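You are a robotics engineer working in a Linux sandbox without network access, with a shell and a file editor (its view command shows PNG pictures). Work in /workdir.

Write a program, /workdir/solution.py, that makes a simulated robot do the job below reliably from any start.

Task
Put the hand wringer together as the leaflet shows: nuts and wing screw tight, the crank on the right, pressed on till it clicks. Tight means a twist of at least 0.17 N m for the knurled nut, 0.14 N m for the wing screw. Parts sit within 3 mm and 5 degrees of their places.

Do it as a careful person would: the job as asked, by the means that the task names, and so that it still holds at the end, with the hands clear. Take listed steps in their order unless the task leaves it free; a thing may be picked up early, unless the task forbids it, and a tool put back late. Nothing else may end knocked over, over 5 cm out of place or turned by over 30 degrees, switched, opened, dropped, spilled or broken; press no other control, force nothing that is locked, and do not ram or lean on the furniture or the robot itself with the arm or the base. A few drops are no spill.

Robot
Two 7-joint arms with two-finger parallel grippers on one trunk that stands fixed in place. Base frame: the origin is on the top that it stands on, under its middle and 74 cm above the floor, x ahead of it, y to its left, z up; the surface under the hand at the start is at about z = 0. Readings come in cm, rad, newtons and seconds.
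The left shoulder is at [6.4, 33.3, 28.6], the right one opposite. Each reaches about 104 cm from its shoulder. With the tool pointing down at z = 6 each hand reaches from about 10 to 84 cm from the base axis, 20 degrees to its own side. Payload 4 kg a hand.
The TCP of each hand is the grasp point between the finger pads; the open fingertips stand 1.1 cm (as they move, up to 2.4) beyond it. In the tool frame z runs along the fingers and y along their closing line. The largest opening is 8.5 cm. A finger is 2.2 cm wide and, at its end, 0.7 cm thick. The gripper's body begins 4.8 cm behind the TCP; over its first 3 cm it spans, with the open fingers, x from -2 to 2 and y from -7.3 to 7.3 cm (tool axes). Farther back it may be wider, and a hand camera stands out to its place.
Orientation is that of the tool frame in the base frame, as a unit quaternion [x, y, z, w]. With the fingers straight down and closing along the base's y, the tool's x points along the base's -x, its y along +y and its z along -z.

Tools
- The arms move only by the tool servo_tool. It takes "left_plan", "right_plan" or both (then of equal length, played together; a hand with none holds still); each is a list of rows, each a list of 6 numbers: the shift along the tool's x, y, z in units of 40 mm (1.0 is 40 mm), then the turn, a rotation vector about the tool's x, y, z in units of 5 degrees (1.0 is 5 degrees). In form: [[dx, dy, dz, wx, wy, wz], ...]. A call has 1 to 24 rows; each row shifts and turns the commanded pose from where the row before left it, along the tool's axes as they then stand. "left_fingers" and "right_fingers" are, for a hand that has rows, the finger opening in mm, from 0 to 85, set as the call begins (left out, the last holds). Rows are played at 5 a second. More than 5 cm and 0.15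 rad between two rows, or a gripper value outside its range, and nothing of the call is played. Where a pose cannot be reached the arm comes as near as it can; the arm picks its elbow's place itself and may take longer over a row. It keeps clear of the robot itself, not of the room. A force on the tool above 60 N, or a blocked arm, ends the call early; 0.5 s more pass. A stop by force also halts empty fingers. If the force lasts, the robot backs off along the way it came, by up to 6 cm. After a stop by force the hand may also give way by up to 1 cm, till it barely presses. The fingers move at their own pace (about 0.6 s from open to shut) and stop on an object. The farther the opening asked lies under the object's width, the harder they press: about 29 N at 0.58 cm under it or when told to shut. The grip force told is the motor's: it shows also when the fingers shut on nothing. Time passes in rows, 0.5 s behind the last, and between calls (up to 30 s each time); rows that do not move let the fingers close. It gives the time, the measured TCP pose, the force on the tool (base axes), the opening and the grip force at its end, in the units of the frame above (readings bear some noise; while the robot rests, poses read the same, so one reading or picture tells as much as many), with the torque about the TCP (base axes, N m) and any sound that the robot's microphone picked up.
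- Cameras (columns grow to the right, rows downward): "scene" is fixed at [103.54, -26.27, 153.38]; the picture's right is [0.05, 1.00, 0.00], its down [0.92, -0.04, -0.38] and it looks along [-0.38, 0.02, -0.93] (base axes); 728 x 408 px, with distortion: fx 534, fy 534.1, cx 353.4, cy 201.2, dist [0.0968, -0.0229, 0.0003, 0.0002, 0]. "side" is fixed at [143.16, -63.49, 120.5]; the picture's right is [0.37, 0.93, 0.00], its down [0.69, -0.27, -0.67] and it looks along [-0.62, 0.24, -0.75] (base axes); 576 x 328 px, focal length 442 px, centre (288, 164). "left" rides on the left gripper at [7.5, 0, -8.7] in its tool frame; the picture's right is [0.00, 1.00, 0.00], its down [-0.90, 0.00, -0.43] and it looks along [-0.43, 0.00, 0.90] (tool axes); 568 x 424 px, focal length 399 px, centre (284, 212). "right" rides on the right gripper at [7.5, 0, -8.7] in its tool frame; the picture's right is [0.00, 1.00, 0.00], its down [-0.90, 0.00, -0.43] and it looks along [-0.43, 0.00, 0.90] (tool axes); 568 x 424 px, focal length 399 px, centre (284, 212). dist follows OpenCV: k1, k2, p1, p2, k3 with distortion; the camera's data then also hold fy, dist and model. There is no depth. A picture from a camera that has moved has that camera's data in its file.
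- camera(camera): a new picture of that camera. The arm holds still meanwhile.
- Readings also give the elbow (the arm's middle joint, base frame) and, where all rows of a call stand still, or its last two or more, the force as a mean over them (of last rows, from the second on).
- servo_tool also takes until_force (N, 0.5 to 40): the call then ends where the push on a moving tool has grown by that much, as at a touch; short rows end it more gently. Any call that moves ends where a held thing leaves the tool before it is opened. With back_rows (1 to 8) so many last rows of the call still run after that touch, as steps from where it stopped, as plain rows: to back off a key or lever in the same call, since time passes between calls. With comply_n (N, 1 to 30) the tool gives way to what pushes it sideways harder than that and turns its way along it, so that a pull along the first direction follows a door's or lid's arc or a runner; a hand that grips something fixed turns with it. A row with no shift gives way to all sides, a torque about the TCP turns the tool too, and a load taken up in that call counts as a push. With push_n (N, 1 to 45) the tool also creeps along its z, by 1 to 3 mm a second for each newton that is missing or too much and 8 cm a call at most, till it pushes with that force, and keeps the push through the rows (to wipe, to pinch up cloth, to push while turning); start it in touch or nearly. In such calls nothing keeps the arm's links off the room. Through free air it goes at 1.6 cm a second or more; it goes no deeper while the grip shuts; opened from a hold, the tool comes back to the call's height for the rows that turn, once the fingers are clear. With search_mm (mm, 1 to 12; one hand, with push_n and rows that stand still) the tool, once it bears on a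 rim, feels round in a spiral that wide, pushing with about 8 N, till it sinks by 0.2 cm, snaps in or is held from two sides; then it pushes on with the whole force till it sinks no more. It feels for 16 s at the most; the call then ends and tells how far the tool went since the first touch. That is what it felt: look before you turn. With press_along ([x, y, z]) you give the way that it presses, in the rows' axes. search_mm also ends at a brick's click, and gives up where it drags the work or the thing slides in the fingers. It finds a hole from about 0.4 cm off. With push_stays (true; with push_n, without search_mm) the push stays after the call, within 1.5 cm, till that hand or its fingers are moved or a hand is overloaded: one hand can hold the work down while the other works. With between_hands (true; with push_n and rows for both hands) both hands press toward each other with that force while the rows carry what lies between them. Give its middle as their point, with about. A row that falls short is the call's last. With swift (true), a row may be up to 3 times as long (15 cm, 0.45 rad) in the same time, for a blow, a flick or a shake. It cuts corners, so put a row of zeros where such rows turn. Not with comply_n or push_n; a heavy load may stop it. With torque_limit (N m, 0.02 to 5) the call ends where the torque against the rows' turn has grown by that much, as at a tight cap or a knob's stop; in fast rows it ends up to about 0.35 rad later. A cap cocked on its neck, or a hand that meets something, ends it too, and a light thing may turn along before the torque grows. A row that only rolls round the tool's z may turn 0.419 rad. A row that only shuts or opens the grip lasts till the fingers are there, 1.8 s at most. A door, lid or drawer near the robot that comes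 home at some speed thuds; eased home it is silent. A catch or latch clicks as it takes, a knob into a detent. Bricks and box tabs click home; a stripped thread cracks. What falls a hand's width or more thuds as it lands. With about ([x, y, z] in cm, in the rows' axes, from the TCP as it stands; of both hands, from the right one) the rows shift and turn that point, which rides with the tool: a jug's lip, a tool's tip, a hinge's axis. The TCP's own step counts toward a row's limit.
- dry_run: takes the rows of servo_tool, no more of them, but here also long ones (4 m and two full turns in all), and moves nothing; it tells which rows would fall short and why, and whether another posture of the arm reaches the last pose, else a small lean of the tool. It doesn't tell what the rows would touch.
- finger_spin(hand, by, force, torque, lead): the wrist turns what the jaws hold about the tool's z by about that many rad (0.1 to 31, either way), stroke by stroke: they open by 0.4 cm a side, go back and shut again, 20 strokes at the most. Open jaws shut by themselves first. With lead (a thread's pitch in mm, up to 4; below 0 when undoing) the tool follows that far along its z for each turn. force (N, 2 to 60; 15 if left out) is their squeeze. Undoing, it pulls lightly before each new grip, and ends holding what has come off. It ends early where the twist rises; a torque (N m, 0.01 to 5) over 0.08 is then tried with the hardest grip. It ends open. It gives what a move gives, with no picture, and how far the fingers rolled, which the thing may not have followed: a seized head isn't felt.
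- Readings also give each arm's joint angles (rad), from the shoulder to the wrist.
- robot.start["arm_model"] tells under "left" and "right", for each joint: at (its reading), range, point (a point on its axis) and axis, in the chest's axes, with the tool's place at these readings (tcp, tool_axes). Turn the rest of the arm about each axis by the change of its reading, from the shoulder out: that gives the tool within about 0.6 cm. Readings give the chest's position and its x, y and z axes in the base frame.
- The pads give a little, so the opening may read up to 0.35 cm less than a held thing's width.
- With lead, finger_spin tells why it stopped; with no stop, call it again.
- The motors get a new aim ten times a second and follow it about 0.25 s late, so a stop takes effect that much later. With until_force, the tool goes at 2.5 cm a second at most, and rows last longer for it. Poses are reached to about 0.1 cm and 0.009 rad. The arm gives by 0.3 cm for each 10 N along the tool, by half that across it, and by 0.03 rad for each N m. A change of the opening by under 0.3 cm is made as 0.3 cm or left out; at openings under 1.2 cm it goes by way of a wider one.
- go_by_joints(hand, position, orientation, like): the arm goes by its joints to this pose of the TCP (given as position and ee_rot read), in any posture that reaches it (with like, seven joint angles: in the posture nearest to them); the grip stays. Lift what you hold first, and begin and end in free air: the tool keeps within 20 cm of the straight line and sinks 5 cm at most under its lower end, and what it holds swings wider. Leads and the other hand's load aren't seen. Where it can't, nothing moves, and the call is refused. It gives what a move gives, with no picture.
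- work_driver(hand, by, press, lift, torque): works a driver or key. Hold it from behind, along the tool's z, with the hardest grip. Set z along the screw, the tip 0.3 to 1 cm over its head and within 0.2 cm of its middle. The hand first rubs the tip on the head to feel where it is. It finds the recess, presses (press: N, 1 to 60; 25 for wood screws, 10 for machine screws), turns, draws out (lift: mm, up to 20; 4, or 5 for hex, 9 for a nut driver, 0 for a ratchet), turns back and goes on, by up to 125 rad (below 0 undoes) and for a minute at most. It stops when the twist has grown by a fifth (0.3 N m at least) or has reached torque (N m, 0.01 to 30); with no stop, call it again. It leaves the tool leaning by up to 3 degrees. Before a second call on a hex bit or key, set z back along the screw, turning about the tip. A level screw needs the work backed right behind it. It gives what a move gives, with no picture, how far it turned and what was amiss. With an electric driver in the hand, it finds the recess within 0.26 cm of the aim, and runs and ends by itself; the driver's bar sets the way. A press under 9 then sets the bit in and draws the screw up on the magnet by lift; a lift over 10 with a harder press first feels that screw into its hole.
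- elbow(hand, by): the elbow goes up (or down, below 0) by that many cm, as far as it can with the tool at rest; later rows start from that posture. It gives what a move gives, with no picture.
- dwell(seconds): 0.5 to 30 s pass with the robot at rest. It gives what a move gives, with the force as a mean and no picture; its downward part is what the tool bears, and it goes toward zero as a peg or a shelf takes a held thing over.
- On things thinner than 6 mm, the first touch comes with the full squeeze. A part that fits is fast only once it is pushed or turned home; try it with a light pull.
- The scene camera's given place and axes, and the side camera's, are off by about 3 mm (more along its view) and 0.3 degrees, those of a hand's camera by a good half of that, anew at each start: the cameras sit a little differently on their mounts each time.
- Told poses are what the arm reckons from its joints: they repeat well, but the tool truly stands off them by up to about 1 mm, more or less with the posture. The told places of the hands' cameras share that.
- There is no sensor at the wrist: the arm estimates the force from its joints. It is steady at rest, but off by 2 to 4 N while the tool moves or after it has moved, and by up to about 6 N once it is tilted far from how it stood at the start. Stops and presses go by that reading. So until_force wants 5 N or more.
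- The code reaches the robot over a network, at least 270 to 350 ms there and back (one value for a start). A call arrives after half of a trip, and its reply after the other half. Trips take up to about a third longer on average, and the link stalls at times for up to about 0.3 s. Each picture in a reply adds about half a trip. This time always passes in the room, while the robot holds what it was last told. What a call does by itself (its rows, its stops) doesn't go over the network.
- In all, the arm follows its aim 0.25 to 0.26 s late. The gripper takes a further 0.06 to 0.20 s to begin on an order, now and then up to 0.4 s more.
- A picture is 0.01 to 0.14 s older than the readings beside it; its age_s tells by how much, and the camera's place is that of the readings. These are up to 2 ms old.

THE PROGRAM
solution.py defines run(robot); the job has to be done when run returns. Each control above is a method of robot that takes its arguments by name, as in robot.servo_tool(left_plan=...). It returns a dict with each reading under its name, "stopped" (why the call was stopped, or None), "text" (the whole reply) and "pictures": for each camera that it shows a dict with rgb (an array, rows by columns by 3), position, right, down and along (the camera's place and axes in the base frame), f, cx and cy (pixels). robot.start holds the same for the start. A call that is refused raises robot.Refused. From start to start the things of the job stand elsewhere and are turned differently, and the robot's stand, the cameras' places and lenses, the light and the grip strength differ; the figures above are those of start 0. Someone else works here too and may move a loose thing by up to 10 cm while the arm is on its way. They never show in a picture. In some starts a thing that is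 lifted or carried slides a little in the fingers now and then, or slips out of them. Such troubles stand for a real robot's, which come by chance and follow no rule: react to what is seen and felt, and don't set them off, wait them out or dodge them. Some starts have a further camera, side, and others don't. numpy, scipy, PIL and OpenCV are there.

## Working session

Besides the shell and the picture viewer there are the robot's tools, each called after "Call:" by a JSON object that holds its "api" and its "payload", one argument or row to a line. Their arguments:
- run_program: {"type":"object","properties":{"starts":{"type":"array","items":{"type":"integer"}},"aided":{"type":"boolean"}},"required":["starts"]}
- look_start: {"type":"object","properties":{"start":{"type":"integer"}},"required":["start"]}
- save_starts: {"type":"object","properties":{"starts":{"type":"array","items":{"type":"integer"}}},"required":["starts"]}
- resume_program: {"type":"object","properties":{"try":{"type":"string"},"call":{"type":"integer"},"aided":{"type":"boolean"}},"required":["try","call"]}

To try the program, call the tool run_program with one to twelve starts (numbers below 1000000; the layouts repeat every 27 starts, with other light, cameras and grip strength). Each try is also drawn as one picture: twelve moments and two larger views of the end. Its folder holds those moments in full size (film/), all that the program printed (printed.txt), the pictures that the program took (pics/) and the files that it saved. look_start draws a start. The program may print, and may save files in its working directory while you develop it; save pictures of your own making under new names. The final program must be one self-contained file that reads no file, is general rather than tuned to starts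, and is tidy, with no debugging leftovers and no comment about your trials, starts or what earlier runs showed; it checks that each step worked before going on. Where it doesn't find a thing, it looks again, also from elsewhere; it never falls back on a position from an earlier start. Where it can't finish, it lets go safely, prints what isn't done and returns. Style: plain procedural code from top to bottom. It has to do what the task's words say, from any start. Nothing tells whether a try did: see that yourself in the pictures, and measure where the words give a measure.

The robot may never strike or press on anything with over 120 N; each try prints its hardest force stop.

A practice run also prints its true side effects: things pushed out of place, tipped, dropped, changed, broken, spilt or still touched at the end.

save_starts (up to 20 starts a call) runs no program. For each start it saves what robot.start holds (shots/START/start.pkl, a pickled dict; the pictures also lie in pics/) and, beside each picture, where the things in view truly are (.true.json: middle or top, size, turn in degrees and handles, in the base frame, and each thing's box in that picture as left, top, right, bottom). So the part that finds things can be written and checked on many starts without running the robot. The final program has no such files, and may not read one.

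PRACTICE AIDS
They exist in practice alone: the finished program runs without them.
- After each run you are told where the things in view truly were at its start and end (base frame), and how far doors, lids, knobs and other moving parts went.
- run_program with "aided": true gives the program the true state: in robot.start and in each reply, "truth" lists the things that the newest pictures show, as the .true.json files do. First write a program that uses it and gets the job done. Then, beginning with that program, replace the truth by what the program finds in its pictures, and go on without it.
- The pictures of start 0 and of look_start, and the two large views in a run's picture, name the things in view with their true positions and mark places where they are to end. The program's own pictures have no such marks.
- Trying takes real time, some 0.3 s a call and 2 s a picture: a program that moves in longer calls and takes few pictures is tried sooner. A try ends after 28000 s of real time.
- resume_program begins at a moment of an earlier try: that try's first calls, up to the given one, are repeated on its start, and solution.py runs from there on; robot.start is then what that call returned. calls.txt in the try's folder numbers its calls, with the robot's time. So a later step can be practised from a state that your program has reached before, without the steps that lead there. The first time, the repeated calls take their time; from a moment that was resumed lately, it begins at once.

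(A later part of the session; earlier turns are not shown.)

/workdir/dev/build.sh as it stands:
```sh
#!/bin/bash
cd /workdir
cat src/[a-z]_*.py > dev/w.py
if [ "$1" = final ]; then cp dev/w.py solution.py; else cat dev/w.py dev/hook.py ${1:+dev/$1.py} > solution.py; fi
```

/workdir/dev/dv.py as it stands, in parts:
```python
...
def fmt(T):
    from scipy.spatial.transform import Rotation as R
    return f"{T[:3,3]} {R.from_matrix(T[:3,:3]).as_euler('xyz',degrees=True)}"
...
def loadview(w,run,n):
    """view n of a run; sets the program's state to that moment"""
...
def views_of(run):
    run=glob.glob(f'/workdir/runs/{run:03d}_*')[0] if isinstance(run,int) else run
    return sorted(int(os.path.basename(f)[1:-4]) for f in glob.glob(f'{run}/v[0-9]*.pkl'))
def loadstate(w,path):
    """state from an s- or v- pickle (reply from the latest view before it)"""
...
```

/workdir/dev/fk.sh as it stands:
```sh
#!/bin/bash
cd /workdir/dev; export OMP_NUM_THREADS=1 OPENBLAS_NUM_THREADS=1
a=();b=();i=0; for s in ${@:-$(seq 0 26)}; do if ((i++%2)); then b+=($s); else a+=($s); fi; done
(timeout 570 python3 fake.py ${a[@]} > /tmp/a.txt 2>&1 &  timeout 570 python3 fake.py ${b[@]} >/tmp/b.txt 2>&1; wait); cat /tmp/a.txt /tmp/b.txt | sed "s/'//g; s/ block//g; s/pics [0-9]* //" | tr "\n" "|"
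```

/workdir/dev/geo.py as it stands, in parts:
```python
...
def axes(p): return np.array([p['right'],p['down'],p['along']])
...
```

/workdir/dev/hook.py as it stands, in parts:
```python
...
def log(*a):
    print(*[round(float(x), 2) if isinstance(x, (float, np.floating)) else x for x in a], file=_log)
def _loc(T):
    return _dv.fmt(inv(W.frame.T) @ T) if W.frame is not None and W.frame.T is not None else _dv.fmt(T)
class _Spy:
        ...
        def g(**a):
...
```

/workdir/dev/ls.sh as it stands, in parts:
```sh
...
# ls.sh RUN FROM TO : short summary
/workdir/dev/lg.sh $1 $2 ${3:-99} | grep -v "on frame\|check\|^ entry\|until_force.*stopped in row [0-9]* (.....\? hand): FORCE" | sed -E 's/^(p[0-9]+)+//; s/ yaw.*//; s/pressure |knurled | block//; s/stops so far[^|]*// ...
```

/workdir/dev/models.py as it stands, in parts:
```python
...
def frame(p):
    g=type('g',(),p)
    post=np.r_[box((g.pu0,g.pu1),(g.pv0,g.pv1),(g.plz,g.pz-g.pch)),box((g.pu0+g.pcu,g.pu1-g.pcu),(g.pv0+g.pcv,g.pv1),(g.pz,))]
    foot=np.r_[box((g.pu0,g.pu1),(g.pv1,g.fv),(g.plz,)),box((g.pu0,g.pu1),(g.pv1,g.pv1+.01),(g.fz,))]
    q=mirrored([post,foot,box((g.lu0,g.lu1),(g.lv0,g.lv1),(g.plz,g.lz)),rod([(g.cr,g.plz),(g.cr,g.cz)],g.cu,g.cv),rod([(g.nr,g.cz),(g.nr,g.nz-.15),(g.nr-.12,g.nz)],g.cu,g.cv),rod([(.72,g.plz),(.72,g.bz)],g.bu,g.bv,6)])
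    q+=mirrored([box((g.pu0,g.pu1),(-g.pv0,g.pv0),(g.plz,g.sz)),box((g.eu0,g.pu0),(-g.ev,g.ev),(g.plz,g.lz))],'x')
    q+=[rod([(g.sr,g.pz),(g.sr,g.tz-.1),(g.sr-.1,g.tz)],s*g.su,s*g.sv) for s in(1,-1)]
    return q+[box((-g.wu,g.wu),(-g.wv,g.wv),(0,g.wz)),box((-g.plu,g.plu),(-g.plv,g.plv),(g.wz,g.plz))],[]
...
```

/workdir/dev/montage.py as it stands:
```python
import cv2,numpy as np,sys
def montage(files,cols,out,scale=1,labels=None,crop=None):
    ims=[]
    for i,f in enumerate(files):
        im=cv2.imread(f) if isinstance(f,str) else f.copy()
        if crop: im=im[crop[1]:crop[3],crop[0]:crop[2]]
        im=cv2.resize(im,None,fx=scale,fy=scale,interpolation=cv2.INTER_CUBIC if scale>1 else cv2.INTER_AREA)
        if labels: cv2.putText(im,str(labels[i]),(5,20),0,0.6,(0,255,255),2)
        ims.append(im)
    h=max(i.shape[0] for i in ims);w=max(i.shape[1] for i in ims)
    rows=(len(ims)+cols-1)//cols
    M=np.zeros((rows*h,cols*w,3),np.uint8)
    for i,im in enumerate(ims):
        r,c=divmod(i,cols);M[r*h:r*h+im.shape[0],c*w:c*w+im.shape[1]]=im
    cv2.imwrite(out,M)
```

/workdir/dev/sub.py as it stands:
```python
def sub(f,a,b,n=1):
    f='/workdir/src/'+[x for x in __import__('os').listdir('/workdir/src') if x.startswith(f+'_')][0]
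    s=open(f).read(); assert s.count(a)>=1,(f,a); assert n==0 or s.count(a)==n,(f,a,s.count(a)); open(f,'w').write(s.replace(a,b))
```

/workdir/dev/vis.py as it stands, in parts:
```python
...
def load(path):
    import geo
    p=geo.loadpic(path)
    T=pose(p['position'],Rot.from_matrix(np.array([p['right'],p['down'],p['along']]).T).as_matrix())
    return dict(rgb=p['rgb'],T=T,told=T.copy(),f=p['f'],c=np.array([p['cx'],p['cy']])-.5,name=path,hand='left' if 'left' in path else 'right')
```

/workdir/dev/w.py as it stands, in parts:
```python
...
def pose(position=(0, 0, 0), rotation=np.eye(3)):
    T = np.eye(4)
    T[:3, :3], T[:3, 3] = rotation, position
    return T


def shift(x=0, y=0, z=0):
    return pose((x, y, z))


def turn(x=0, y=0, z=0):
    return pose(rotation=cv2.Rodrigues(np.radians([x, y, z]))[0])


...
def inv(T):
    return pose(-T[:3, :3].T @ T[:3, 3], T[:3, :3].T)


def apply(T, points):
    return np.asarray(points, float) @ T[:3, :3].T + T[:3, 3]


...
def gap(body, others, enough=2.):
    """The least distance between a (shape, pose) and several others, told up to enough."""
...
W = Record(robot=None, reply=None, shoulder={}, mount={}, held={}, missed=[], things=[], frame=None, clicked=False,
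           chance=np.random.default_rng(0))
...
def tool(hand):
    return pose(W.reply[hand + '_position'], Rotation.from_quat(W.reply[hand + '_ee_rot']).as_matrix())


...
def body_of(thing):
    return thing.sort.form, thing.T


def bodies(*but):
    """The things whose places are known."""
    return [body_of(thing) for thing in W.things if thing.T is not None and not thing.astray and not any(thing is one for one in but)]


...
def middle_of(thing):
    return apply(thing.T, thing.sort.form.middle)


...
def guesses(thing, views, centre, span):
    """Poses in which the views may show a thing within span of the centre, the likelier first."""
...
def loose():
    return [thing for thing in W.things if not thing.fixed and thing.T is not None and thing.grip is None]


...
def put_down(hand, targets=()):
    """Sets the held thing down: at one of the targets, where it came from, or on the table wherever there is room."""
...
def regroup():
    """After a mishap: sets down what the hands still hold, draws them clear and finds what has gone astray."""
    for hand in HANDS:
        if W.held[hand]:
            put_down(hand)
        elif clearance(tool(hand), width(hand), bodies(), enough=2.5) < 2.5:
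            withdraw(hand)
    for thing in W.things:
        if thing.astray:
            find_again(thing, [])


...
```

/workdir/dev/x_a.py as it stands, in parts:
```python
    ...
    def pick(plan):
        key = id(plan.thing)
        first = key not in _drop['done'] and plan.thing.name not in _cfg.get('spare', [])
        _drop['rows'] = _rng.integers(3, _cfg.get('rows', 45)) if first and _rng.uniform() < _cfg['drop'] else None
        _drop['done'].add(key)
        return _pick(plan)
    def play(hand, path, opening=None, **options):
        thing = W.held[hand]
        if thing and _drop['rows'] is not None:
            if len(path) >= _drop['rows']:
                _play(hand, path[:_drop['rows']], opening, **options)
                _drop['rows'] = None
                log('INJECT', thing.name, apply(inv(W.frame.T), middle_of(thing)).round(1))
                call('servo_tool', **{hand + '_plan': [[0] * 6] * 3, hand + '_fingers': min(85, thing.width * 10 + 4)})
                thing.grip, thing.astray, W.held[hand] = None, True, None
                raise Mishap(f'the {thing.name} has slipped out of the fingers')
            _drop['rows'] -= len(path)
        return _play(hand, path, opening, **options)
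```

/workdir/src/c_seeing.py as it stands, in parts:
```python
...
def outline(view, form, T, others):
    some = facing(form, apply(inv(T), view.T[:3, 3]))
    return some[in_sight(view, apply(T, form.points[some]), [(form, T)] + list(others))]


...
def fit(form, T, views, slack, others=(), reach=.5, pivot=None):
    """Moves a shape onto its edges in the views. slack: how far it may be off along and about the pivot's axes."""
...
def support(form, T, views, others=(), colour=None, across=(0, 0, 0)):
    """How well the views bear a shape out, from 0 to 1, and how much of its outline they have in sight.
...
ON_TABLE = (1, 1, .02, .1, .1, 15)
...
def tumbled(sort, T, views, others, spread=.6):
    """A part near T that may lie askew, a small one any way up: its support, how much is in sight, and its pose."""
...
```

```bash
cd /workdir/dev && cat > t_edit.py <<'EOF'
from sub import sub
sub('c', '''def settled(sort, T, views, others, reach=.5, slack=ON_TABLE):
''', '''def judged(sort, T, views, others):
    """A find's support, how much of it is in sight, and its pose. Long edges are common, so its ends have to show too."""
    score, in_view = support(sort.form, T, views, others, sort.colour)
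    if sort.long and in_view > .6:
        score = min(score, support(sort.form, T, views, others, across=T[:3, 0])[0] + .3)
    return score, in_view, T


def settled(sort, T, views, others, reach=.5, slack=ON_TABLE):
''')
sub('c', '''    """A resting shape fitted to the views: its support, how much of it is in sight, and its pose."""
    T = fit(sort.form, T, views, slack, others, reach, pose(apply(T, sort.form.middle)))
    return *support(sort.form, T, views, others, sort.colour), T
''', '''    """A resting shape, fitted to the views and judged."""
    return judged(sort, fit(sort.form, T, views, slack, others, reach, pose(apply(T, sort.form.middle))), views, others)
''')
sub('c', '''a small one any way up: its support, how much is in sight, and its pose."""''', '''a small one any way up: fitted to the views by breeding poses, and judged."""''')
sub('c', '''    some, count = chance.permutation(len(form.points))[:120], 1500
''', '''    ends_first = np.argsort(chance.uniform(size=len(form.points)) * (.4 + sort.long * np.abs(form.tangents[:, 0])))
    some, count = ends_first[:max(120, len(form.points) // 6)], 1500
''')
sub('c', "angles = 9 if form.radius < 6 else np.minimum(spread, 1.5) * 3 / levers", "angles = min(spread, 1.5) * 3 / levers if sort.long else 9")
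sub('c', '''- middles[:, 2], 0)
''', '''- middles[:, 2], 0)
        scores -= sort.long * (axes[:, 2, 2] < -.3)
''')
sub('c', '''        best.append((*support(form, T, views, others, sort.colour), T))
''', '''        best.append(judged(sort, T, views, others))
''')
sub('b', "poses=np.array([hold.T for hold in holds]))", "poses=np.array([hold.T for hold in holds]), long=bool(holds) and form.radius > 8)")
sub('e', "for view in views if sort.form.radius < 6 else ():", "for view in () if sort.long else views:")
sub('e', "if sort.form.radius > 6 and thing.T is not None:", "if sort.long and thing.T is not None:")
sub('e', "3 if sort.form.radius > 6 else .6", "3 if sort.long else .6")
sub('g', "if form.radius > 8 and", "if thing.sort.long and")
sub('h', "if thing.sort.form.radius > 8:", "if thing.sort.long:")
sub('h', "if form.radius > 8 else", "if thing.sort.long else")
EOF
python3 t_edit.py; bash build.sh x_a; cat > t_tmp.py <<'EOF'
from dv import *; import w; from w import *
w.log=print; w._loc=lambda T:fmt(inv(W.frame.T)@T); w._truth=lambda *a:None
for run, name, ns in (('026_start18','pressure bar',(409,419)),):
    run='/workdir/runs/'+run
    vs=[n for n in views_of(run) if ns[0]<=n<=ns[1]]; print(vs)
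    views=[loadview(w,run,n) for n in vs[::-1]][::-1]
    thing=next(t for t in W.things if t.name==name)
    t=time.time(); g=guesses(thing, views[:1], middle_of(thing), 15); print(time.time()-t)
    for T in g[:3]:
        t=time.time(); s,i,T=tumbled(thing.sort,T,views[-3:],bodies(thing)); print(round(s,2),round(i,2),w._loc(T),time.time()-t)
# rollers in their seats, found from a pose 10 cm up and 3 aside
run='/workdir/runs/026_start13'
for name,step in (('long roller',4),('short roller',5),('drip pan',1),('top bar',12),('feed board',16)):
    n1=pickle.load(open(f'{run}/s{step}.pkl','rb'))['n']; vs=[n for n in views_of(run) if n<=n1][-2:]
    views=[loadview(w,run,n) for n in vs]; loadstate(w,f'{run}/s{step}.pkl')
    thing=next(t for t in W.things if t.name==name and t.fixed); print(name,w._loc(thing.T))
    thing.T=shift(2,2,6)@thing.T@turn(z=8); thing.astray=True
    t=time.time(); g=guesses(thing, views, middle_of(thing), 15); print(g and w._loc(g[0]),time.time()-t)
EOF
python3 t_tmp.py
```

```text
[410, 413, 416, 419]
  guesses pressure bar 15 [(0.42, [-0.0, -10.1, 0.8]), (0.51, [1.4, -11.8, 6.0]), (0.57, [-1.0, -13.2, 2.4]), (0.53, [-1.1, -12.7, 5.4]), (0.49, [1.9, -11.2, 10.9])]
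3.390789747238159
0.86 0.99 [ -0.3  -13.19   1.17] [ 2.96 -0.04  0.05] 2.0379042625427246
0.73 1.0 [ -0.21 -13.35   2.02] [-5.53 -3.7  -0.4 ] 2.2343735694885254
0.68 1.0 [ -0.32 -13.3    3.01] [5.65 7.39 0.29] 2.2253286838531494
long roller [-0.    0.02  9.8 ] [ 0.01 -0.21  0.19]
  guesses long roller 15 [(0.29, [-14.2, -9.8, 1.8]), (0.84, [0.9, 0.0, 9.8]), (0.63, [1.5, -0.1, 10.3]), (0.59, [0.7, -0.5, 11.2])]
[-0.07  0.04  9.81] [-30.76  -0.3    0.18] 11.016953468322754
short roller [-0.01 -0.03 13.27] [-0.01 -0.05  0.08]
  guesses short roller 15 [(0.23, [-12.6, -9.9, 1.8]), (0.32, [-1.8, -10.1, 3.7]), (0.72, [-0.1, -0.1, 13.4]), (0.69, [0.5, -0.2, 13.7]), (0.8, [-0.1, -0.0, 13.2])]
[-0.07 -0.04 13.24] [87.66 -0.12  0.09] 13.09727931022644
drip pan [ 0.02 -0.07  5.47] [ 0.09 -0.21  0.19]
  guesses drip pan 15 [(0.64, [-0.0, -0.1, 6.3]), (0.64, [-0.0, -0.1, 6.3])]
[-0.02 -0.1   5.5 ] [-3.13 -0.39  0.2 ] 3.5652732849121094
top bar [ 0.02 -0.07 20.43] [0.02 0.02 0.04]
  guesses top bar 15 [(0.37, [-0.1, -4.8, 6.4]), (0.4, [0.6, -6.8, 8.8]), (0.3, [0.2, 1.8, 18.0]), (0.75, [-0.0, -0.1, 21.4]), (0.41, [0.4, -0.1, 18.3])]
[-0.03 -0.1  20.41] [-1.01  0.28  0.1 ] 7.370612621307373
feed board [-0.03 -6.19 10.17] [-0.05 -0.19 -0.17]
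  guesses feed board 15 [(0.57, [0.7, -6.1, 7.7]), (0.87, [0.0, -6.2, 10.7]), (0.72, [0.6, -6.2, 10.6]), (0.57, [4.5, -8.3, 11.0])]
[ 0.04 -6.21 10.14] [ 0.   -0.11 -0.16] 6.335906505584717
```

```bash
cd /workdir/dev && cat > t_tmp.py <<'EOF'
from dv import *; import w; from w import *
import collections, re
w.log=print; w._loc=lambda T:fmt(inv(W.frame.T)@T); w._truth=lambda *a:None
res=collections.defaultdict(list)
for run in sorted(glob.glob('/workdir/runs/026_start*')):
    for m in re.finditer(r'p(\d+)  check ',open(run+'/log.txt').read()):
        v=loadview(w,run,int(m.group(1))); tcp=tool(v.camera)[:3,3]
        target=min(loose(),key=lambda t:np.linalg.norm(middle_of(t)-tcp))
        for t in loose():
            if t.sort.long and (t is target or gap(body_of(target),[body_of(t)],7)<7):
                o=bodies(t); T=fit(t.sort.form,t.T,[v],(.3,.3,.02,.1,.1,3),o,.5,pose(middle_of(t)))
                s,i=support(t.sort.form,T,[v],o,t.sort.colour); e=support(t.sort.form,T,[v],o,across=T[:3,0])[0]
                some=outline(v,t.sort.form,T,o); n=(np.abs(t.sort.form.tangents[some,0])<.7).sum()
                res[t.name,t is target].append((s,i,e,n))
for k,v in sorted(res.items()):
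    v=np.array(v); v=v[(v[:,1]>.6)|k[1]]
    if len(v): print(k,len(v),'in_view',np.percentile(v[:,1],[0,50,100]),'n',v[:,3].min(),'worst',v[np.argsort(v[:,2])[:3]].tolist().__repr__() if 0 else v[np.argsort(v[:,2])[:3]].round(2).tolist())
EOF
python3 t_tmp.py
```

```text
('drip pan', True) 8 in_view [0.79 0.8  0.81] n 34.0 worst [[0.62, 0.8, 0.85, 34.0], [0.88, 0.8, 0.97, 34.0], [0.89, 0.8, 1.0, 34.0]]
('feed board', False) 6 in_view [0.61 0.69 0.8 ] n 8.0 worst [[0.99, 0.72, 0.87, 15.0], [0.98, 0.72, 0.87, 31.0], [0.99, 0.66, 0.93, 14.0]]
('feed board', True) 8 in_view [0.82 0.84 0.85] n 27.0 worst [[0.59, 0.85, 0.97, 29.0], [1.0, 0.82, 1.0, 27.0], [1.0, 0.84, 1.0, 29.0]]
('long roller', True) 7 in_view [0.45 0.45 0.46] n 10.0 worst [[0.98, 0.45, 0.9, 10.0], [0.99, 0.46, 0.92, 12.0], [0.99, 0.45, 1.0, 12.0]]
('pressure bar', True) 6 in_view [0.73 0.73 0.76] n 14.0 worst [[0.59, 0.73, 0.29, 14.0], [0.73, 0.73, 0.36, 14.0], [0.96, 0.73, 0.64, 14.0]]
('short roller', True) 7 in_view [0.46 0.47 0.48] n 0.0 worst [[1.0, 0.46, 0.0, 0.0], [1.0, 0.47, 0.0, 0.0], [0.99, 0.47, 0.0, 0.0]]
('top bar', False) 1 in_view [0.62 0.62 0.62] n 52.0 worst [[0.87, 0.62, 0.87, 52.0]]
('top bar', True) 4 in_view [0.51 0.52 0.52] n 20.0 worst [[0.97, 0.51, 0.8, 20.0], [1.0, 0.52, 1.0, 20.0], [0.96, 0.52, 1.0, 20.0]]
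```

```bash
cd /workdir/dev && cat > t_edit.py <<'EOF'
from sub import sub
sub('z', '''        if W.held[hand]:
            put_down(hand)
        elif''', '''        thing = W.held[hand]
        if thing:
            put_down(hand)
            thing.astray = True
        elif''')
s = open('x_a.py').read()
s = s.replace("""        _drop['done'].add(key)
""", """        _drop['across'] = _rng.uniform() < (.6 if plan.thing.sort.long else .3)
        _drop['done'].add(key)
""").replace("""        if thing and _drop['rows'] is not None:
""", """        if thing and _drop['rows'] is not None and _drop['across'] and options.get('until_force') == 9:
            _drop['rows'], _drop['across'] = _rng.integers(1, len(path) + 1), False
        if thing and _drop['rows'] is not None and not _drop['across']:
""")
open('x_a.py', 'w').write(s)
EOF
python3 t_edit.py; echo '{"drop":0.3}' > cfg.json; bash build.sh x_a; bash fk.sh 3 4
```

```text
3 ok sim 1030 cpu 33 [r:pressure]|4 ok sim 1035 cpu 43 [r:bearing, r:bearing, r:spring]|
```

Call:
{"api": "run_program", "payload": {
  "starts": [27,28,29,30,31,32,33,34],
  "aided": true
}}

```text
start 27: the program ran to its end; ended at 2480 s after 960 calls; force stops 0; side effects: none; picture: runs/029_start27/film.png
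truly, at the start (base frame, cm): drip pan middle [29.6, 10.6, 0.8], turned 131.0 degrees; bearing block middle [22.1, -22.1, 2.8], turned 104.0 degrees; bearing block middle [17.7, -26.6, 2.8], turned 131.0 degrees; long roller middle [67.3, -40.2, 2.2], turned -135.0 degrees; short roller middle [42.6, -15.4, 2.2], turned -135.0 degrees; pressure block middle [25.1, -14.1, 1.5], turned 134.0 degrees; pressure block middle [11.4, -14.4, 1.5], turned 150.0 degrees; coil spring middle [18.4, -18.8, 1.1], turned 100.0 degrees; coil spring middle [6.5, -17.4, 1.1], turned 159.0 degrees; pressure bar middle [56.9, -15.7, 0.8], turned 131.0 degrees; thrust pad middle [31.7, -14.6, 0.5], turned 167.0 degrees; top bar middle [79.4, -40.2, 1.0], turned 140.0 degrees; feed board middle [67.7, -50.0, 0.6], turned 138.0 degrees; feed board middle [61.5, -60.3, 0.6], turned 144.0 degrees; knurled nut middle [14.1, -23.1, 0.8], turned 156.0 degrees; wing screw middle [5.7, -7.1, 2.9], turned 135.0 degrees
truly, at the end (base frame, cm): drip pan middle [39.6, -31.1, 6.3], turned 135.0 degrees; bearing block middle [48.7, -40.3, 10.7], turned 135.0 degrees; bearing block middle [30.4, -21.9, 10.7], turned -45.0 degrees; long roller middle [38.9, -30.4, 9.7], turned -135.0 degrees; short roller middle [39.6, -31.0, 13.3], turned -135.0 degrees; pressure block middle [48.8, -40.3, 15.2], turned 135.0 degrees; pressure block middle [30.4, -21.9, 15.2], turned 135.0 degrees; pressure bar middle [39.5, -31.1, 18.5], turned 135.0 degrees; thrust pad middle [39.5, -31.1, 19.2], turned 45.0 degrees; top bar middle [39.6, -31.2, 21.5], turned 135.0 degrees; feed board middle [43.9, -26.7, 10.8], turned 135.0 degrees; feed board middle [35.2, -35.5, 10.8], turned 135.0 degrees; knurled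 nut middle [50.4, -38.7, 22.5], turned 110.0 degrees; knurled nut middle [28.8, -23.5, 22.5], turned 91.0 degrees; wing screw middle [39.6, -31.2, 22.4], turned -110.0 degrees; crank handle middle [26.4, -17.9, 6.3], turned -135.0 degrees

start 28: the program ran to its end; ended at 3179 s after 1358 calls; force stops 0; side effects: none; picture: runs/029_start28/film.png
truly, at the start (base frame, cm): drip pan middle [31.7, 6.0, 0.8], turned 134.0 degrees; bearing block middle [21.5, -35.5, 2.8], turned 162.0 degrees; bearing block middle [15.3, -23.5, 2.8], turned 133.0 degrees; long roller middle [67.3, -40.2, 2.2], turned -135.0 degrees; short roller middle [42.6, -15.4, 2.2], turned -135.0 degrees; pressure block middle [22.1, -18.4, 1.5], turned 108.0 degrees; pressure block middle [13.3, -11.6, 1.5], turned 121.0 degrees; coil spring middle [18.3, 1.7, 1.1], turned 131.0 degrees; coil spring middle [7.0, -18.2, 1.1], turned 154.0 degrees; pressure bar middle [51.7, -12.5, 0.8], turned 135.0 degrees; thrust pad middle [29.1, -10.5, 0.5], turned 120.0 degrees; top bar middle [76.4, -36.2, 1.0], turned 138.0 degrees; feed board middle [63.9, -51.3, 0.6], turned 134.0 degrees; feed board middle [54.5, -53.3, 0.6], turned 135.0 degrees; knurled nut middle [4.2, -20.9, 0.8], turned 138.0 degrees; knurled nut middle [20.1, 6.3, 0.8], turned 164.0 degrees
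truly, at the end (base frame, cm): drip pan middle [39.5, -31.2, 6.3], turned 135.0 degrees; bearing block middle [30.4, -21.9, 10.7], turned 135.0 degrees; bearing block middle [48.8, -40.3, 10.7], turned 135.0 degrees; long roller middle [38.9, -30.4, 9.7], turned -135.0 degrees; short roller middle [39.7, -31.1, 13.3], turned -135.0 degrees; pressure block middle [48.7, -40.3, 15.2], turned 135.0 degrees; pressure block middle [30.4, -21.9, 15.2], turned -45.0 degrees; coil spring middle [48.7, -40.3, 16.6], turned 115.0 degrees; coil spring middle [30.3, -22.0, 16.6], turned 43.0 degrees; pressure bar middle [39.6, -31.1, 18.5], turned 135.0 degrees; thrust pad middle [39.6, -31.1, 19.2], turned -142.0 degrees; top bar middle [39.6, -31.1, 21.5], turned 135.0 degrees; feed board middle [35.2, -35.5, 10.8], turned 135.0 degrees; feed board middle [44.0, -26.8, 10.8], turned 135.0 degrees; knurled nut middle [50.4, -38.7, 22.5], turned 98.0 degrees; knurled nut middle [28.8, -23.5, 22.5], turned 138.0 degrees

start 29: the program ran to its end; ended at 2513 s after 1237 calls; force stops 0; side effects: none; picture: runs/029_start29/film.png
truly, at the start (base frame, cm): drip pan middle [30.6, 6.8, 0.8], turned 136.0 degrees; bearing block middle [19.5, -36.6, 2.8], turned 109.0 degrees; bearing block middle [16.1, -19.8, 2.8], turned 135.0 degrees; long roller middle [67.3, -40.2, 2.2], turned -135.0 degrees; short roller middle [42.6, -15.4, 2.2], turned -135.0 degrees; pressure block middle [27.0, -16.7, 1.5], turned 132.0 degrees; pressure block middle [19.8, -15.4, 1.5], turned 144.0 degrees; coil spring middle [11.3, -8.4, 1.1], turned 103.0 degrees; pressure bar middle [55.1, -11.1, 0.8], turned 135.0 degrees; thrust pad middle [27.9, -9.5, 0.5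], turned 114.0 degrees; top bar middle [78.8, -38.7, 1.0], turned 134.0 degrees; feed board middle [68.9, -52.4, 0.6], turned 136.0 degrees; feed board middle [54.2, -54.3, 0.6], turned 147.0 degrees; knurled nut middle [7.5, -13.6, 0.8], turned 159.0 degrees; knurled nut middle [18.2, 5.7, 0.8], turned 157.0 degrees; wing screw middle [5.7, -7.1, 2.9], turned 135.0 degrees
truly, at the end (base frame, cm): drip pan middle [39.6, -31.0, 6.3], turned 135.0 degrees; bearing block middle [30.4, -21.9, 10.7], turned -45.0 degrees; bearing block middle [48.8, -40.3, 10.7], turned 135.0 degrees; long roller middle [39.0, -30.4, 9.7], turned -135.0 degrees; short roller middle [39.6, -31.2, 13.3], turned -135.0 degrees; pressure block middle [30.5, -21.9, 15.2], turned 135.0 degrees; pressure block middle [48.8, -40.3, 15.2], turned 135.0 degrees; pressure bar middle [39.6, -31.0, 18.5], turned 135.0 degrees; thrust pad middle [27.9, -9.5, 0.5], turned 114.0 degrees; top bar middle [78.8, -38.7, 1.0], turned 134.0 degrees; feed board middle [68.9, -52.4, 0.6], turned 136.0 degrees; feed board middle [54.2, -54.3, 0.6], turned 147.0 degrees; knurled nut middle [7.5, -13.6, 0.8], turned 159.0 degrees; knurled nut middle [18.2, 5.7, 0.8], turned 157.0 degrees; wing screw middle [5.7, -7.1, 2.9], turned 135.0 degrees; crank handle middle [24.2, -2.4, 1.0], turned -149.0 degrees
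9 Stuck('the pressure bar is nowhere to be seen')

start 30: the program ran to its end; ended at 1437 s after 615 calls; force stops 0; side effects: none; picture: runs/029_start30/film.png
truly, at the start (base frame, cm): drip pan middle [31.1, 11.4, 0.8], turned 137.0 degrees; bearing block middle [23.6, -33.9, 2.8], turned 153.0 degrees; bearing block middle [13.9, -24.3, 2.8], turned 137.0 degrees; long roller middle [67.3, -40.2, 2.2], turned -135.0 degrees; short roller middle [42.6, -15.4, 2.2], turned -135.0 degrees; pressure block middle [25.8, -19.2, 1.5], turned 104.0 degrees; pressure block middle [19.3, -29.6, 1.5], turned 116.0 degrees; coil spring middle [20.0, -9.8, 1.1], turned 139.0 degrees; coil spring middle [15.0, 4.6, 1.1], turned 163.0 degrees; pressure bar middle [51.9, -11.8, 0.8], turned 124.0 degrees; thrust pad middle [19.8, -17.9, 0.5], turned 127.0 degrees; top bar middle [76.7, -35.6, 1.0], turned 137.0 degrees; feed board middle [66.6, -51.1, 0.6], turned 137.0 degrees; feed board middle [60.6, -59.0, 0.6], turned 140.0 degrees; knurled nut middle [7.8, -15.9, 0.8], turned 115.0 degrees; knurled nut middle [23.3, 8.9, 0.8], turned 165.0 degrees
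truly, at the end (base frame, cm): drip pan middle [39.6, -31.1, 6.3], turned 136.0 degrees; bearing block middle [30.4, -21.9, 10.7], turned 135.0 degrees; bearing block middle [48.8, -40.3, 10.7], turned 135.0 degrees; long roller middle [39.0, -30.4, 9.7], turned -135.0 degrees; short roller middle [39.6, -31.1, 13.3], turned -135.0 degrees; pressure block middle [48.8, -40.3, 15.3], turned 135.0 degrees; pressure block middle [75.1, -76.9, 1.5], turned 39.0 degrees; coil spring middle [20.0, -9.8, 1.1], turned 139.0 degrees; coil spring middle [15.0, 4.6, 1.1], turned 163.0 degrees; pressure bar middle [51.9, -11.8, 0.8], turned 124.0 degrees; thrust pad middle [19.8, -17.9, 0.5], turned 127.0 degrees; top bar middle [76.7, -35.6, 1.0], turned 137.0 degrees; feed board middle [66.6, -51.1, 0.6], turned 137.0 degrees; feed board middle [60.6, -59.0, 0.6], turned 140.0 degrees; knurled nut middle [7.8, -15.9, 0.8], turned 115.0 degrees; knurled nut middle [23.3, 8.9, 0.8], turned 165.0 degrees
solution.py:1520: UserWarning: Gimbal lock detected. Setting third angle to zero since it is not possible to uniquely determine all angles.
  log('  put down', _loc(target), short)
6 Stuck(Mishap('the pressure block cannot be taken up'))

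start 31: the program ran to its end; ended at 2827 s after 1100 calls; force stops 0; side effects: none; picture: runs/029_start31/film.png
truly, at the start (base frame, cm): drip pan middle [36.5, 5.5, 0.8], turned 138.0 degrees; bearing block middle [20.7, -24.8, 2.8], turned 124.0 degrees; bearing block middle [13.1, -27.1, 2.8], turned 122.0 degrees; long roller middle [67.3, -40.2, 2.2], turned -135.0 degrees; short roller middle [42.6, -15.4, 2.2], turned -135.0 degrees; pressure block middle [23.9, -17.7, 1.5], turned 116.0 degrees; pressure block middle [15.7, -12.3, 1.5], turned 129.0 degrees; coil spring middle [19.0, -20.3, 1.1], turned 166.0 degrees; coil spring middle [12.0, -16.6, 1.1], turned 149.0 degrees; pressure bar middle [55.6, -17.8, 0.8], turned 141.0 degrees; thrust pad middle [31.9, -11.6, 0.5], turned 115.0 degrees; top bar middle [78.8, -40.1, 1.0], turned 133.0 degrees; feed board middle [65.2, -47.7, 0.6], turned 134.0 degrees; feed board middle [44.3, -57.6, 0.6], turned 139.0 degrees; knurled nut middle [5.2, -24.4, 0.8], turned 150.0 degrees; wing screw middle [5.7, -7.1, 2.9], turned 135.0 degrees
truly, at the end (base frame, cm): drip pan middle [39.6, -31.1, 6.3], turned 135.0 degrees; bearing block middle [48.7, -40.3, 10.7], turned 135.0 degrees; bearing block middle [30.4, -21.9, 10.7], turned 135.0 degrees; long roller middle [38.9, -30.4, 9.7], turned -135.0 degrees; short roller middle [39.6, -31.1, 13.3], turned -135.0 degrees; pressure block middle [30.4, -21.9, 15.2], turned 135.0 degrees; pressure block middle [48.8, -40.3, 15.2], turned 135.0 degrees; pressure bar middle [39.6, -31.1, 18.5], turned 135.0 degrees; thrust pad middle [39.5, -31.1, 19.2], turned 128.0 degrees; top bar middle [39.6, -31.2, 21.5], turned 135.0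 degrees; feed board middle [35.2, -35.4, 10.8], turned 135.0 degrees; feed board middle [43.9, -26.7, 10.8], turned 135.0 degrees; knurled nut middle [28.8, -23.5, 22.5], turned -174.0 degrees; knurled nut middle [50.4, -38.7, 22.5], turned 35.0 degrees; wing screw middle [39.6, -31.2, 22.4], turned -100.0 degrees; crank handle middle [26.3, -17.8, 6.3], turned -135.0 degrees

start 32: the program ran to its end; ended at 202 s after 91 calls; force stops 0; side effects: none; picture: runs/029_start32/film.png
truly, at the start (base frame, cm): drip pan middle [33.8, 7.2, 0.8], turned 135.0 degrees; bearing block middle [23.9, -31.9, 2.8], turned 166.0 degrees; bearing block middle [18.1, -29.5, 2.8], turned 119.0 degrees; long roller middle [67.3, -40.2, 2.2], turned -135.0 degrees; short roller middle [42.6, -15.4, 2.2], turned -135.0 degrees; pressure block middle [18.5, -18.9, 1.5], turned 159.0 degrees; pressure block middle [22.3, -13.8, 1.5], turned 148.0 degrees; coil spring middle [8.9, -11.3, 1.1], turned 135.0 degrees; coil spring middle [18.6, 3.7, 1.1], turned 148.0 degrees; pressure bar middle [56.6, -16.2, 0.8], turned 135.0 degrees; thrust pad middle [27.7, -9.6, 0.5], turned 146.0 degrees; top bar middle [78.7, -38.1, 1.0], turned 140.0 degrees; feed board middle [68.7, -53.8, 0.6], turned 140.0 degrees; feed board middle [58.8, -61.4, 0.6], turned 123.0 degrees; knurled nut middle [12.6, -24.1, 0.8], turned 103.0 degrees; knurled nut middle [11.1, 3.2, 0.8], turned 129.0 degrees
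truly, at the end (base frame, cm): drip pan middle [40.2, -30.5, 6.7], turned 137.0 degrees; bearing block middle [23.9, -31.9, 2.8], turned 166.0 degrees; bearing block middle [18.1, -29.5, 2.8], turned 119.0 degrees; long roller middle [67.3, -40.2, 2.2], turned -135.0 degrees; short roller middle [42.6, -15.4, 2.2], turned -135.0 degrees; pressure block middle [18.5, -18.9, 1.5], turned 159.0 degrees; pressure block middle [22.3, -13.8, 1.5], turned 148.0 degrees; coil spring middle [8.9, -11.3, 1.1], turned 135.0 degrees; coil spring middle [18.6, 3.7, 1.1], turned 148.0 degrees; pressure bar middle [56.6, -16.2, 0.8], turned 135.0 degrees; thrust pad middle [27.7, -9.6, 0.5], turned 146.0 degrees; top bar middle [78.7, -38.1, 1.0], turned 140.0 degrees; feed board middle [68.7, -53.8, 0.6], turned 140.0 degrees; feed board middle [58.8, -61.4, 0.6], turned 123.0 degrees; knurled nut middle [12.6, -24.1, 0.8], turned 103.0 degrees; knurled nut middle [11.1, 3.2, 0.8], turned 129.0 degrees
0 Stuck('there is no room to put the drip pan down')

start 33: the program ran to its end; ended at 464 s after 223 calls; force stops 0; side effects: pressed on the robot itself with the arm or base; pressed on wh wall e with the arm or base; picture: runs/029_start33/film.png
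truly, at the start (base frame, cm): drip pan middle [29.2, 7.7, 0.8], turned 135.0 degrees; bearing block middle [18.3, -36.9, 2.8], turned 115.0 degrees; bearing block middle [16.6, -21.9, 2.8], turned 151.0 degrees; long roller middle [67.3, -40.2, 2.2], turned -135.0 degrees; short roller middle [42.6, -15.4, 2.2], turned -135.0 degrees; pressure block middle [24.3, -20.2, 1.5], turned 146.0 degrees; pressure block middle [19.0, -12.8, 1.5], turned 139.0 degrees; coil spring middle [13.8, -11.6, 1.1], turned 132.0 degrees; pressure bar middle [53.1, -12.9, 0.8], turned 133.0 degrees; thrust pad middle [28.1, -16.8, 0.5], turned 129.0 degrees; top bar middle [74.3, -37.0, 1.0], turned 135.0 degrees; feed board middle [66.7, -52.2, 0.6], turned 126.0 degrees; feed board middle [59.0, -58.5, 0.6], turned 136.0 degrees; knurled nut middle [5.2, -23.2, 0.8], turned 168.0 degrees; knurled nut middle [19.5, 1.0, 0.8], turned 148.0 degrees; wing screw middle [5.7, -7.1, 2.9], turned 135.0 degrees
truly, at the end (base frame, cm): drip pan middle [39.6, -31.2, 6.3], turned 135.0 degrees; bearing block middle [-2.4, -14.7, 2.8], turned -45.0 degrees; bearing block middle [48.8, -40.3, 10.7], turned 135.0 degrees; long roller middle [67.3, -40.2, 2.2], turned -135.0 degrees; short roller middle [42.6, -15.4, 2.2], turned -135.0 degrees; pressure block middle [24.3, -20.2, 1.5], turned 146.0 degrees; pressure block middle [19.0, -12.8, 1.5], turned 139.0 degrees; coil spring middle [13.8, -11.6, 1.1], turned 132.0 degrees; coil spring middle [11.6, -8.7, 1.1], turned 165.0 degrees; pressure bar middle [53.1, -12.9, 0.8], turned 133.0 degrees; thrust pad middle [28.1, -16.8, 0.5], turned 129.0 degrees; top bar middle [74.3, -37.0, 1.0], turned 135.0 degrees; feed board middle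 [66.7, -52.2, 0.6], turned 126.0 degrees; feed board middle [59.0, -58.5, 0.6], turned 136.0 degrees; knurled nut middle [5.2, -23.2, 0.8], turned 168.0 degrees; knurled nut middle [19.5, 1.0, 0.8], turned 148.0 degrees
2 Stuck('the right arm finds no way back')

start 34: the program ran to its end; ended at 2094 s after 1037 calls; force stops 0; side effects: none; picture: runs/029_start34/film.png
truly, at the start (base frame, cm): drip pan middle [32.6, 7.9, 0.8], turned 141.0 degrees; bearing block middle [24.9, -33.1, 2.8], turned 114.0 degrees; bearing block middle [14.2, -27.6, 2.8], turned 126.0 degrees; long roller middle [67.3, -40.2, 2.2], turned -135.0 degrees; short roller middle [42.6, -15.4, 2.2], turned -135.0 degrees; pressure block middle [24.6, -18.8, 1.5], turned 124.0 degrees; pressure block middle [18.1, -13.2, 1.5], turned 142.0 degrees; coil spring middle [7.1, -13.5, 1.1], turned 109.0 degrees; coil spring middle [8.9, -0.4, 1.1], turned 108.0 degrees; pressure bar middle [51.8, -11.7, 0.8], turned 135.0 degrees; thrust pad middle [28.1, -15.2, 0.5], turned 143.0 degrees; top bar middle [74.7, -36.9, 1.0], turned 137.0 degrees; feed board middle [67.6, -53.4, 0.6], turned 136.0 degrees; feed board middle [54.0, -62.2, 0.6], turned 149.0 degrees; knurled nut middle [1.6, -19.2, 0.8], turned 155.0 degrees; knurled nut middle [21.9, 8.0, 0.8], turned 134.0 degrees
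truly, at the end (base frame, cm): drip pan middle [39.6, -31.1, 6.3], turned 135.0 degrees; bearing block middle [48.8, -40.3, 10.7], turned 135.0 degrees; bearing block middle [30.4, -21.9, 10.7], turned 135.0 degrees; long roller middle [38.9, -30.4, 9.7], turned -135.0 degrees; short roller middle [39.6, -31.1, 13.3], turned -135.0 degrees; pressure block middle [30.4, -21.9, 15.2], turned 135.0 degrees; pressure block middle [48.8, -40.3, 15.2], turned -45.0 degrees; coil spring middle [48.9, -40.2, 16.6], turned -148.0 degrees; coil spring middle [30.3, -21.8, 16.6], turned -146.0 degrees; pressure bar middle [39.7, -31.1, 18.5], turned 135.0 degrees; thrust pad middle [39.8, -31.1, 19.2], turned 54.0 degrees; top bar middle [13.1, -0.2, 1.0], turned 90.0 degrees; feed board middle [67.6, -53.4, 0.6], turned 136.0 degrees; feed board middle [54.0, -62.2, 0.6], turned 149.0 degrees; knurled nut middle [1.6, -19.2, 0.8], turned 155.0 degrees; knurled nut middle [21.9, 8.0, 0.8], turned 134.0 degrees
11 Stuck('the top bar is nowhere to be seen')
```

```bash
cd /workdir; for s in 27 28 29 30 31 32 33 34; do echo "--- $s"; grep -E "=====|INJECT|MISHAP|rescue|^none|relay|CRASH|push_n': 6" runs/029_start$s/log.txt | sed -E 's/^(p[0-9]+)+//; s/===== ([0-9]+|end).*call ([0-9]+).*/[\1@\2]/; s/MISHAP the (.*) has slipped out of the fingers/slip/; s/^(relay|rescue) ([a-z ]+) (left|right).*/\1/; s/^#.*push_n.*/DRAG/; s/pressure |knurled | block//; s/ +/ /g' | tr '\n' ' ' | cut -c1-1500; echo; done
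```

```text
--- 27
[0@35] [1@74] relay [2@128] INJECT bearing [16.7 3.6 26.5] slip relay relay [3@228] [4@255] [5@282] [6@311] MISHAP something has been moved near the block [7@363] relay INJECT spring [23.7 6.3 5.1] slip relay [8@438] INJECT spring [19.5 -0. 22.2] slip relay [9@520] [10@553] [11@582] INJECT top bar [ 0.1 -10.7 24.8] slip none top bar rescue [12@678] [13@719] [14@760] [15@811] [16@837] [17@871] [end@952] 

--- 28
[0@38] [1@69] [2@98] [3@131] [4@156] [5@180] INJECT block [ -9.8 -14.9 6.3] slip relay relay slip relay relay [6@339] relay [7@391] [8@422] slip MISHAP the spring does not go in [9@528] INJECT bar [ -0. -13. 6.3] slip none bar DRAG none bar DRAG none bar DRAG none bar DRAG none bar DRAG MISHAP the bar cannot be taken up none bar DRAG none bar rescue [10@739] INJECT thrust pad [ -0.1 -12.9 6.1] slip none thrust pad rescue [11@832] slip slip [12@903] INJECT nut [ 2.9 -15.6 5.5] slip slip relay slip relay [13@1059] relay [14@1128] [15@1179] [16@1213] INJECT feed board [-31.3 -2.8 1.8] slip [17@1268] [end@1352] 

--- 29
[0@35] [1@65] INJECT bearing [-11. 1.9 26.6] slip [2@123] none bearing rescue relay relay relay relay relay relay MISHAP something has been moved near the bearing relay [3@315] [4@345] [5@369] [6@398] relay [7@451] relay [8@501] INJECT spring [35.9 4. 3.3] slip [9@557] INJECT bar [-0. -8.2 24.7] slip MISHAP the bar does not sit in its place none bar DRAG none bar MISHAP the bar cannot be taken up none bar MISHAP the bar cannot be taken up none bar DRAG none bar DRAG none bar DRAG none bar CRASH File "solution.py", line 1467, in pick 

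--- 30
[0@36] [1@65] MISHAP the fingers did not close on the bearing [2@125] INJECT bearing [17.6 4.6 26.5] slip relay relay relay relay relay [3@293] [4@318] [5@342] relay MISHAP something has been moved near the block relay slip none block rescue [6@475] none block MISHAP the block cannot be taken up none block MISHAP the block cannot be taken up none block MISHAP the block cannot be taken up none block MISHAP the block cannot be taken up none block MISHAP the block cannot be taken up none block MISHAP the block cannot be taken up none block MISHAP the block cannot be taken up none block MISHAP the block cannot be taken up none block MISHAP the block cannot be taken up none block MISHAP the block cannot be taken up none block MISHAP the block cannot be taken up none block MISHAP the block cannot be taken up CRASH File "solution.py", line 2053, in run 

--- 31
[0@35] slip [1@93] relay INJECT bearing [17.7 8.8 8.7] slip [2@160] [3@195] [4@223] INJECT short roller [ 0. -0. 17.7] slip none short roller rescue [5@312] slip [6@375] [7@409] relay MISHAP the spring does not go in slip MISHAP the spring does not go in [8@559] [9@591] MISHAP the fingers met something over the bar MISHAP something has been moved near the bar [10@645] [11@673] slip [12@725] [13@765] [14@826] [15@876] slip slip [16@956] relay [17@1010] [end@1094] 

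--- 32
[0@37] INJECT drip pan [-0.1 -2.9 13.3] slip none drip pan DRAG none drip pan rescue CRASH File "solution.py", line 1598, in fetch 

--- 33
[0@36] [1@66] INJECT bearing [-1.7 11.3 10.9] slip [2@136] INJECT bearing [12.9 2.2 26.6] slip relay CRASH ~~~~^^^^^^ 

--- 34
[0@48] INJECT drip pan [ 32.8 -22.3 2. ] slip [1@103] [2@132] [3@166] [4@190] [5@220] INJECT block [-20.1 -7.1 9.8] slip relay [6@295] relay [7@350] relay INJECT spring [35.4 10.6 3.7] slip relay MISHAP the spring does not go in [8@486] relay MISHAP the spring does not go in [9@578] MISHAP the bar does not sit in its place none bar DRAG relay MISHAP the fingers met something over the bar relay MISHAP something has been moved near the bar relay MISHAP the fingers did not close on the bar relay [10@783] [11@810] INJECT top bar [-0. -7.5 24.8] slip relay MISHAP the top bar has come down on something CRASH File "solution.py", line 1915, in attempt 
```

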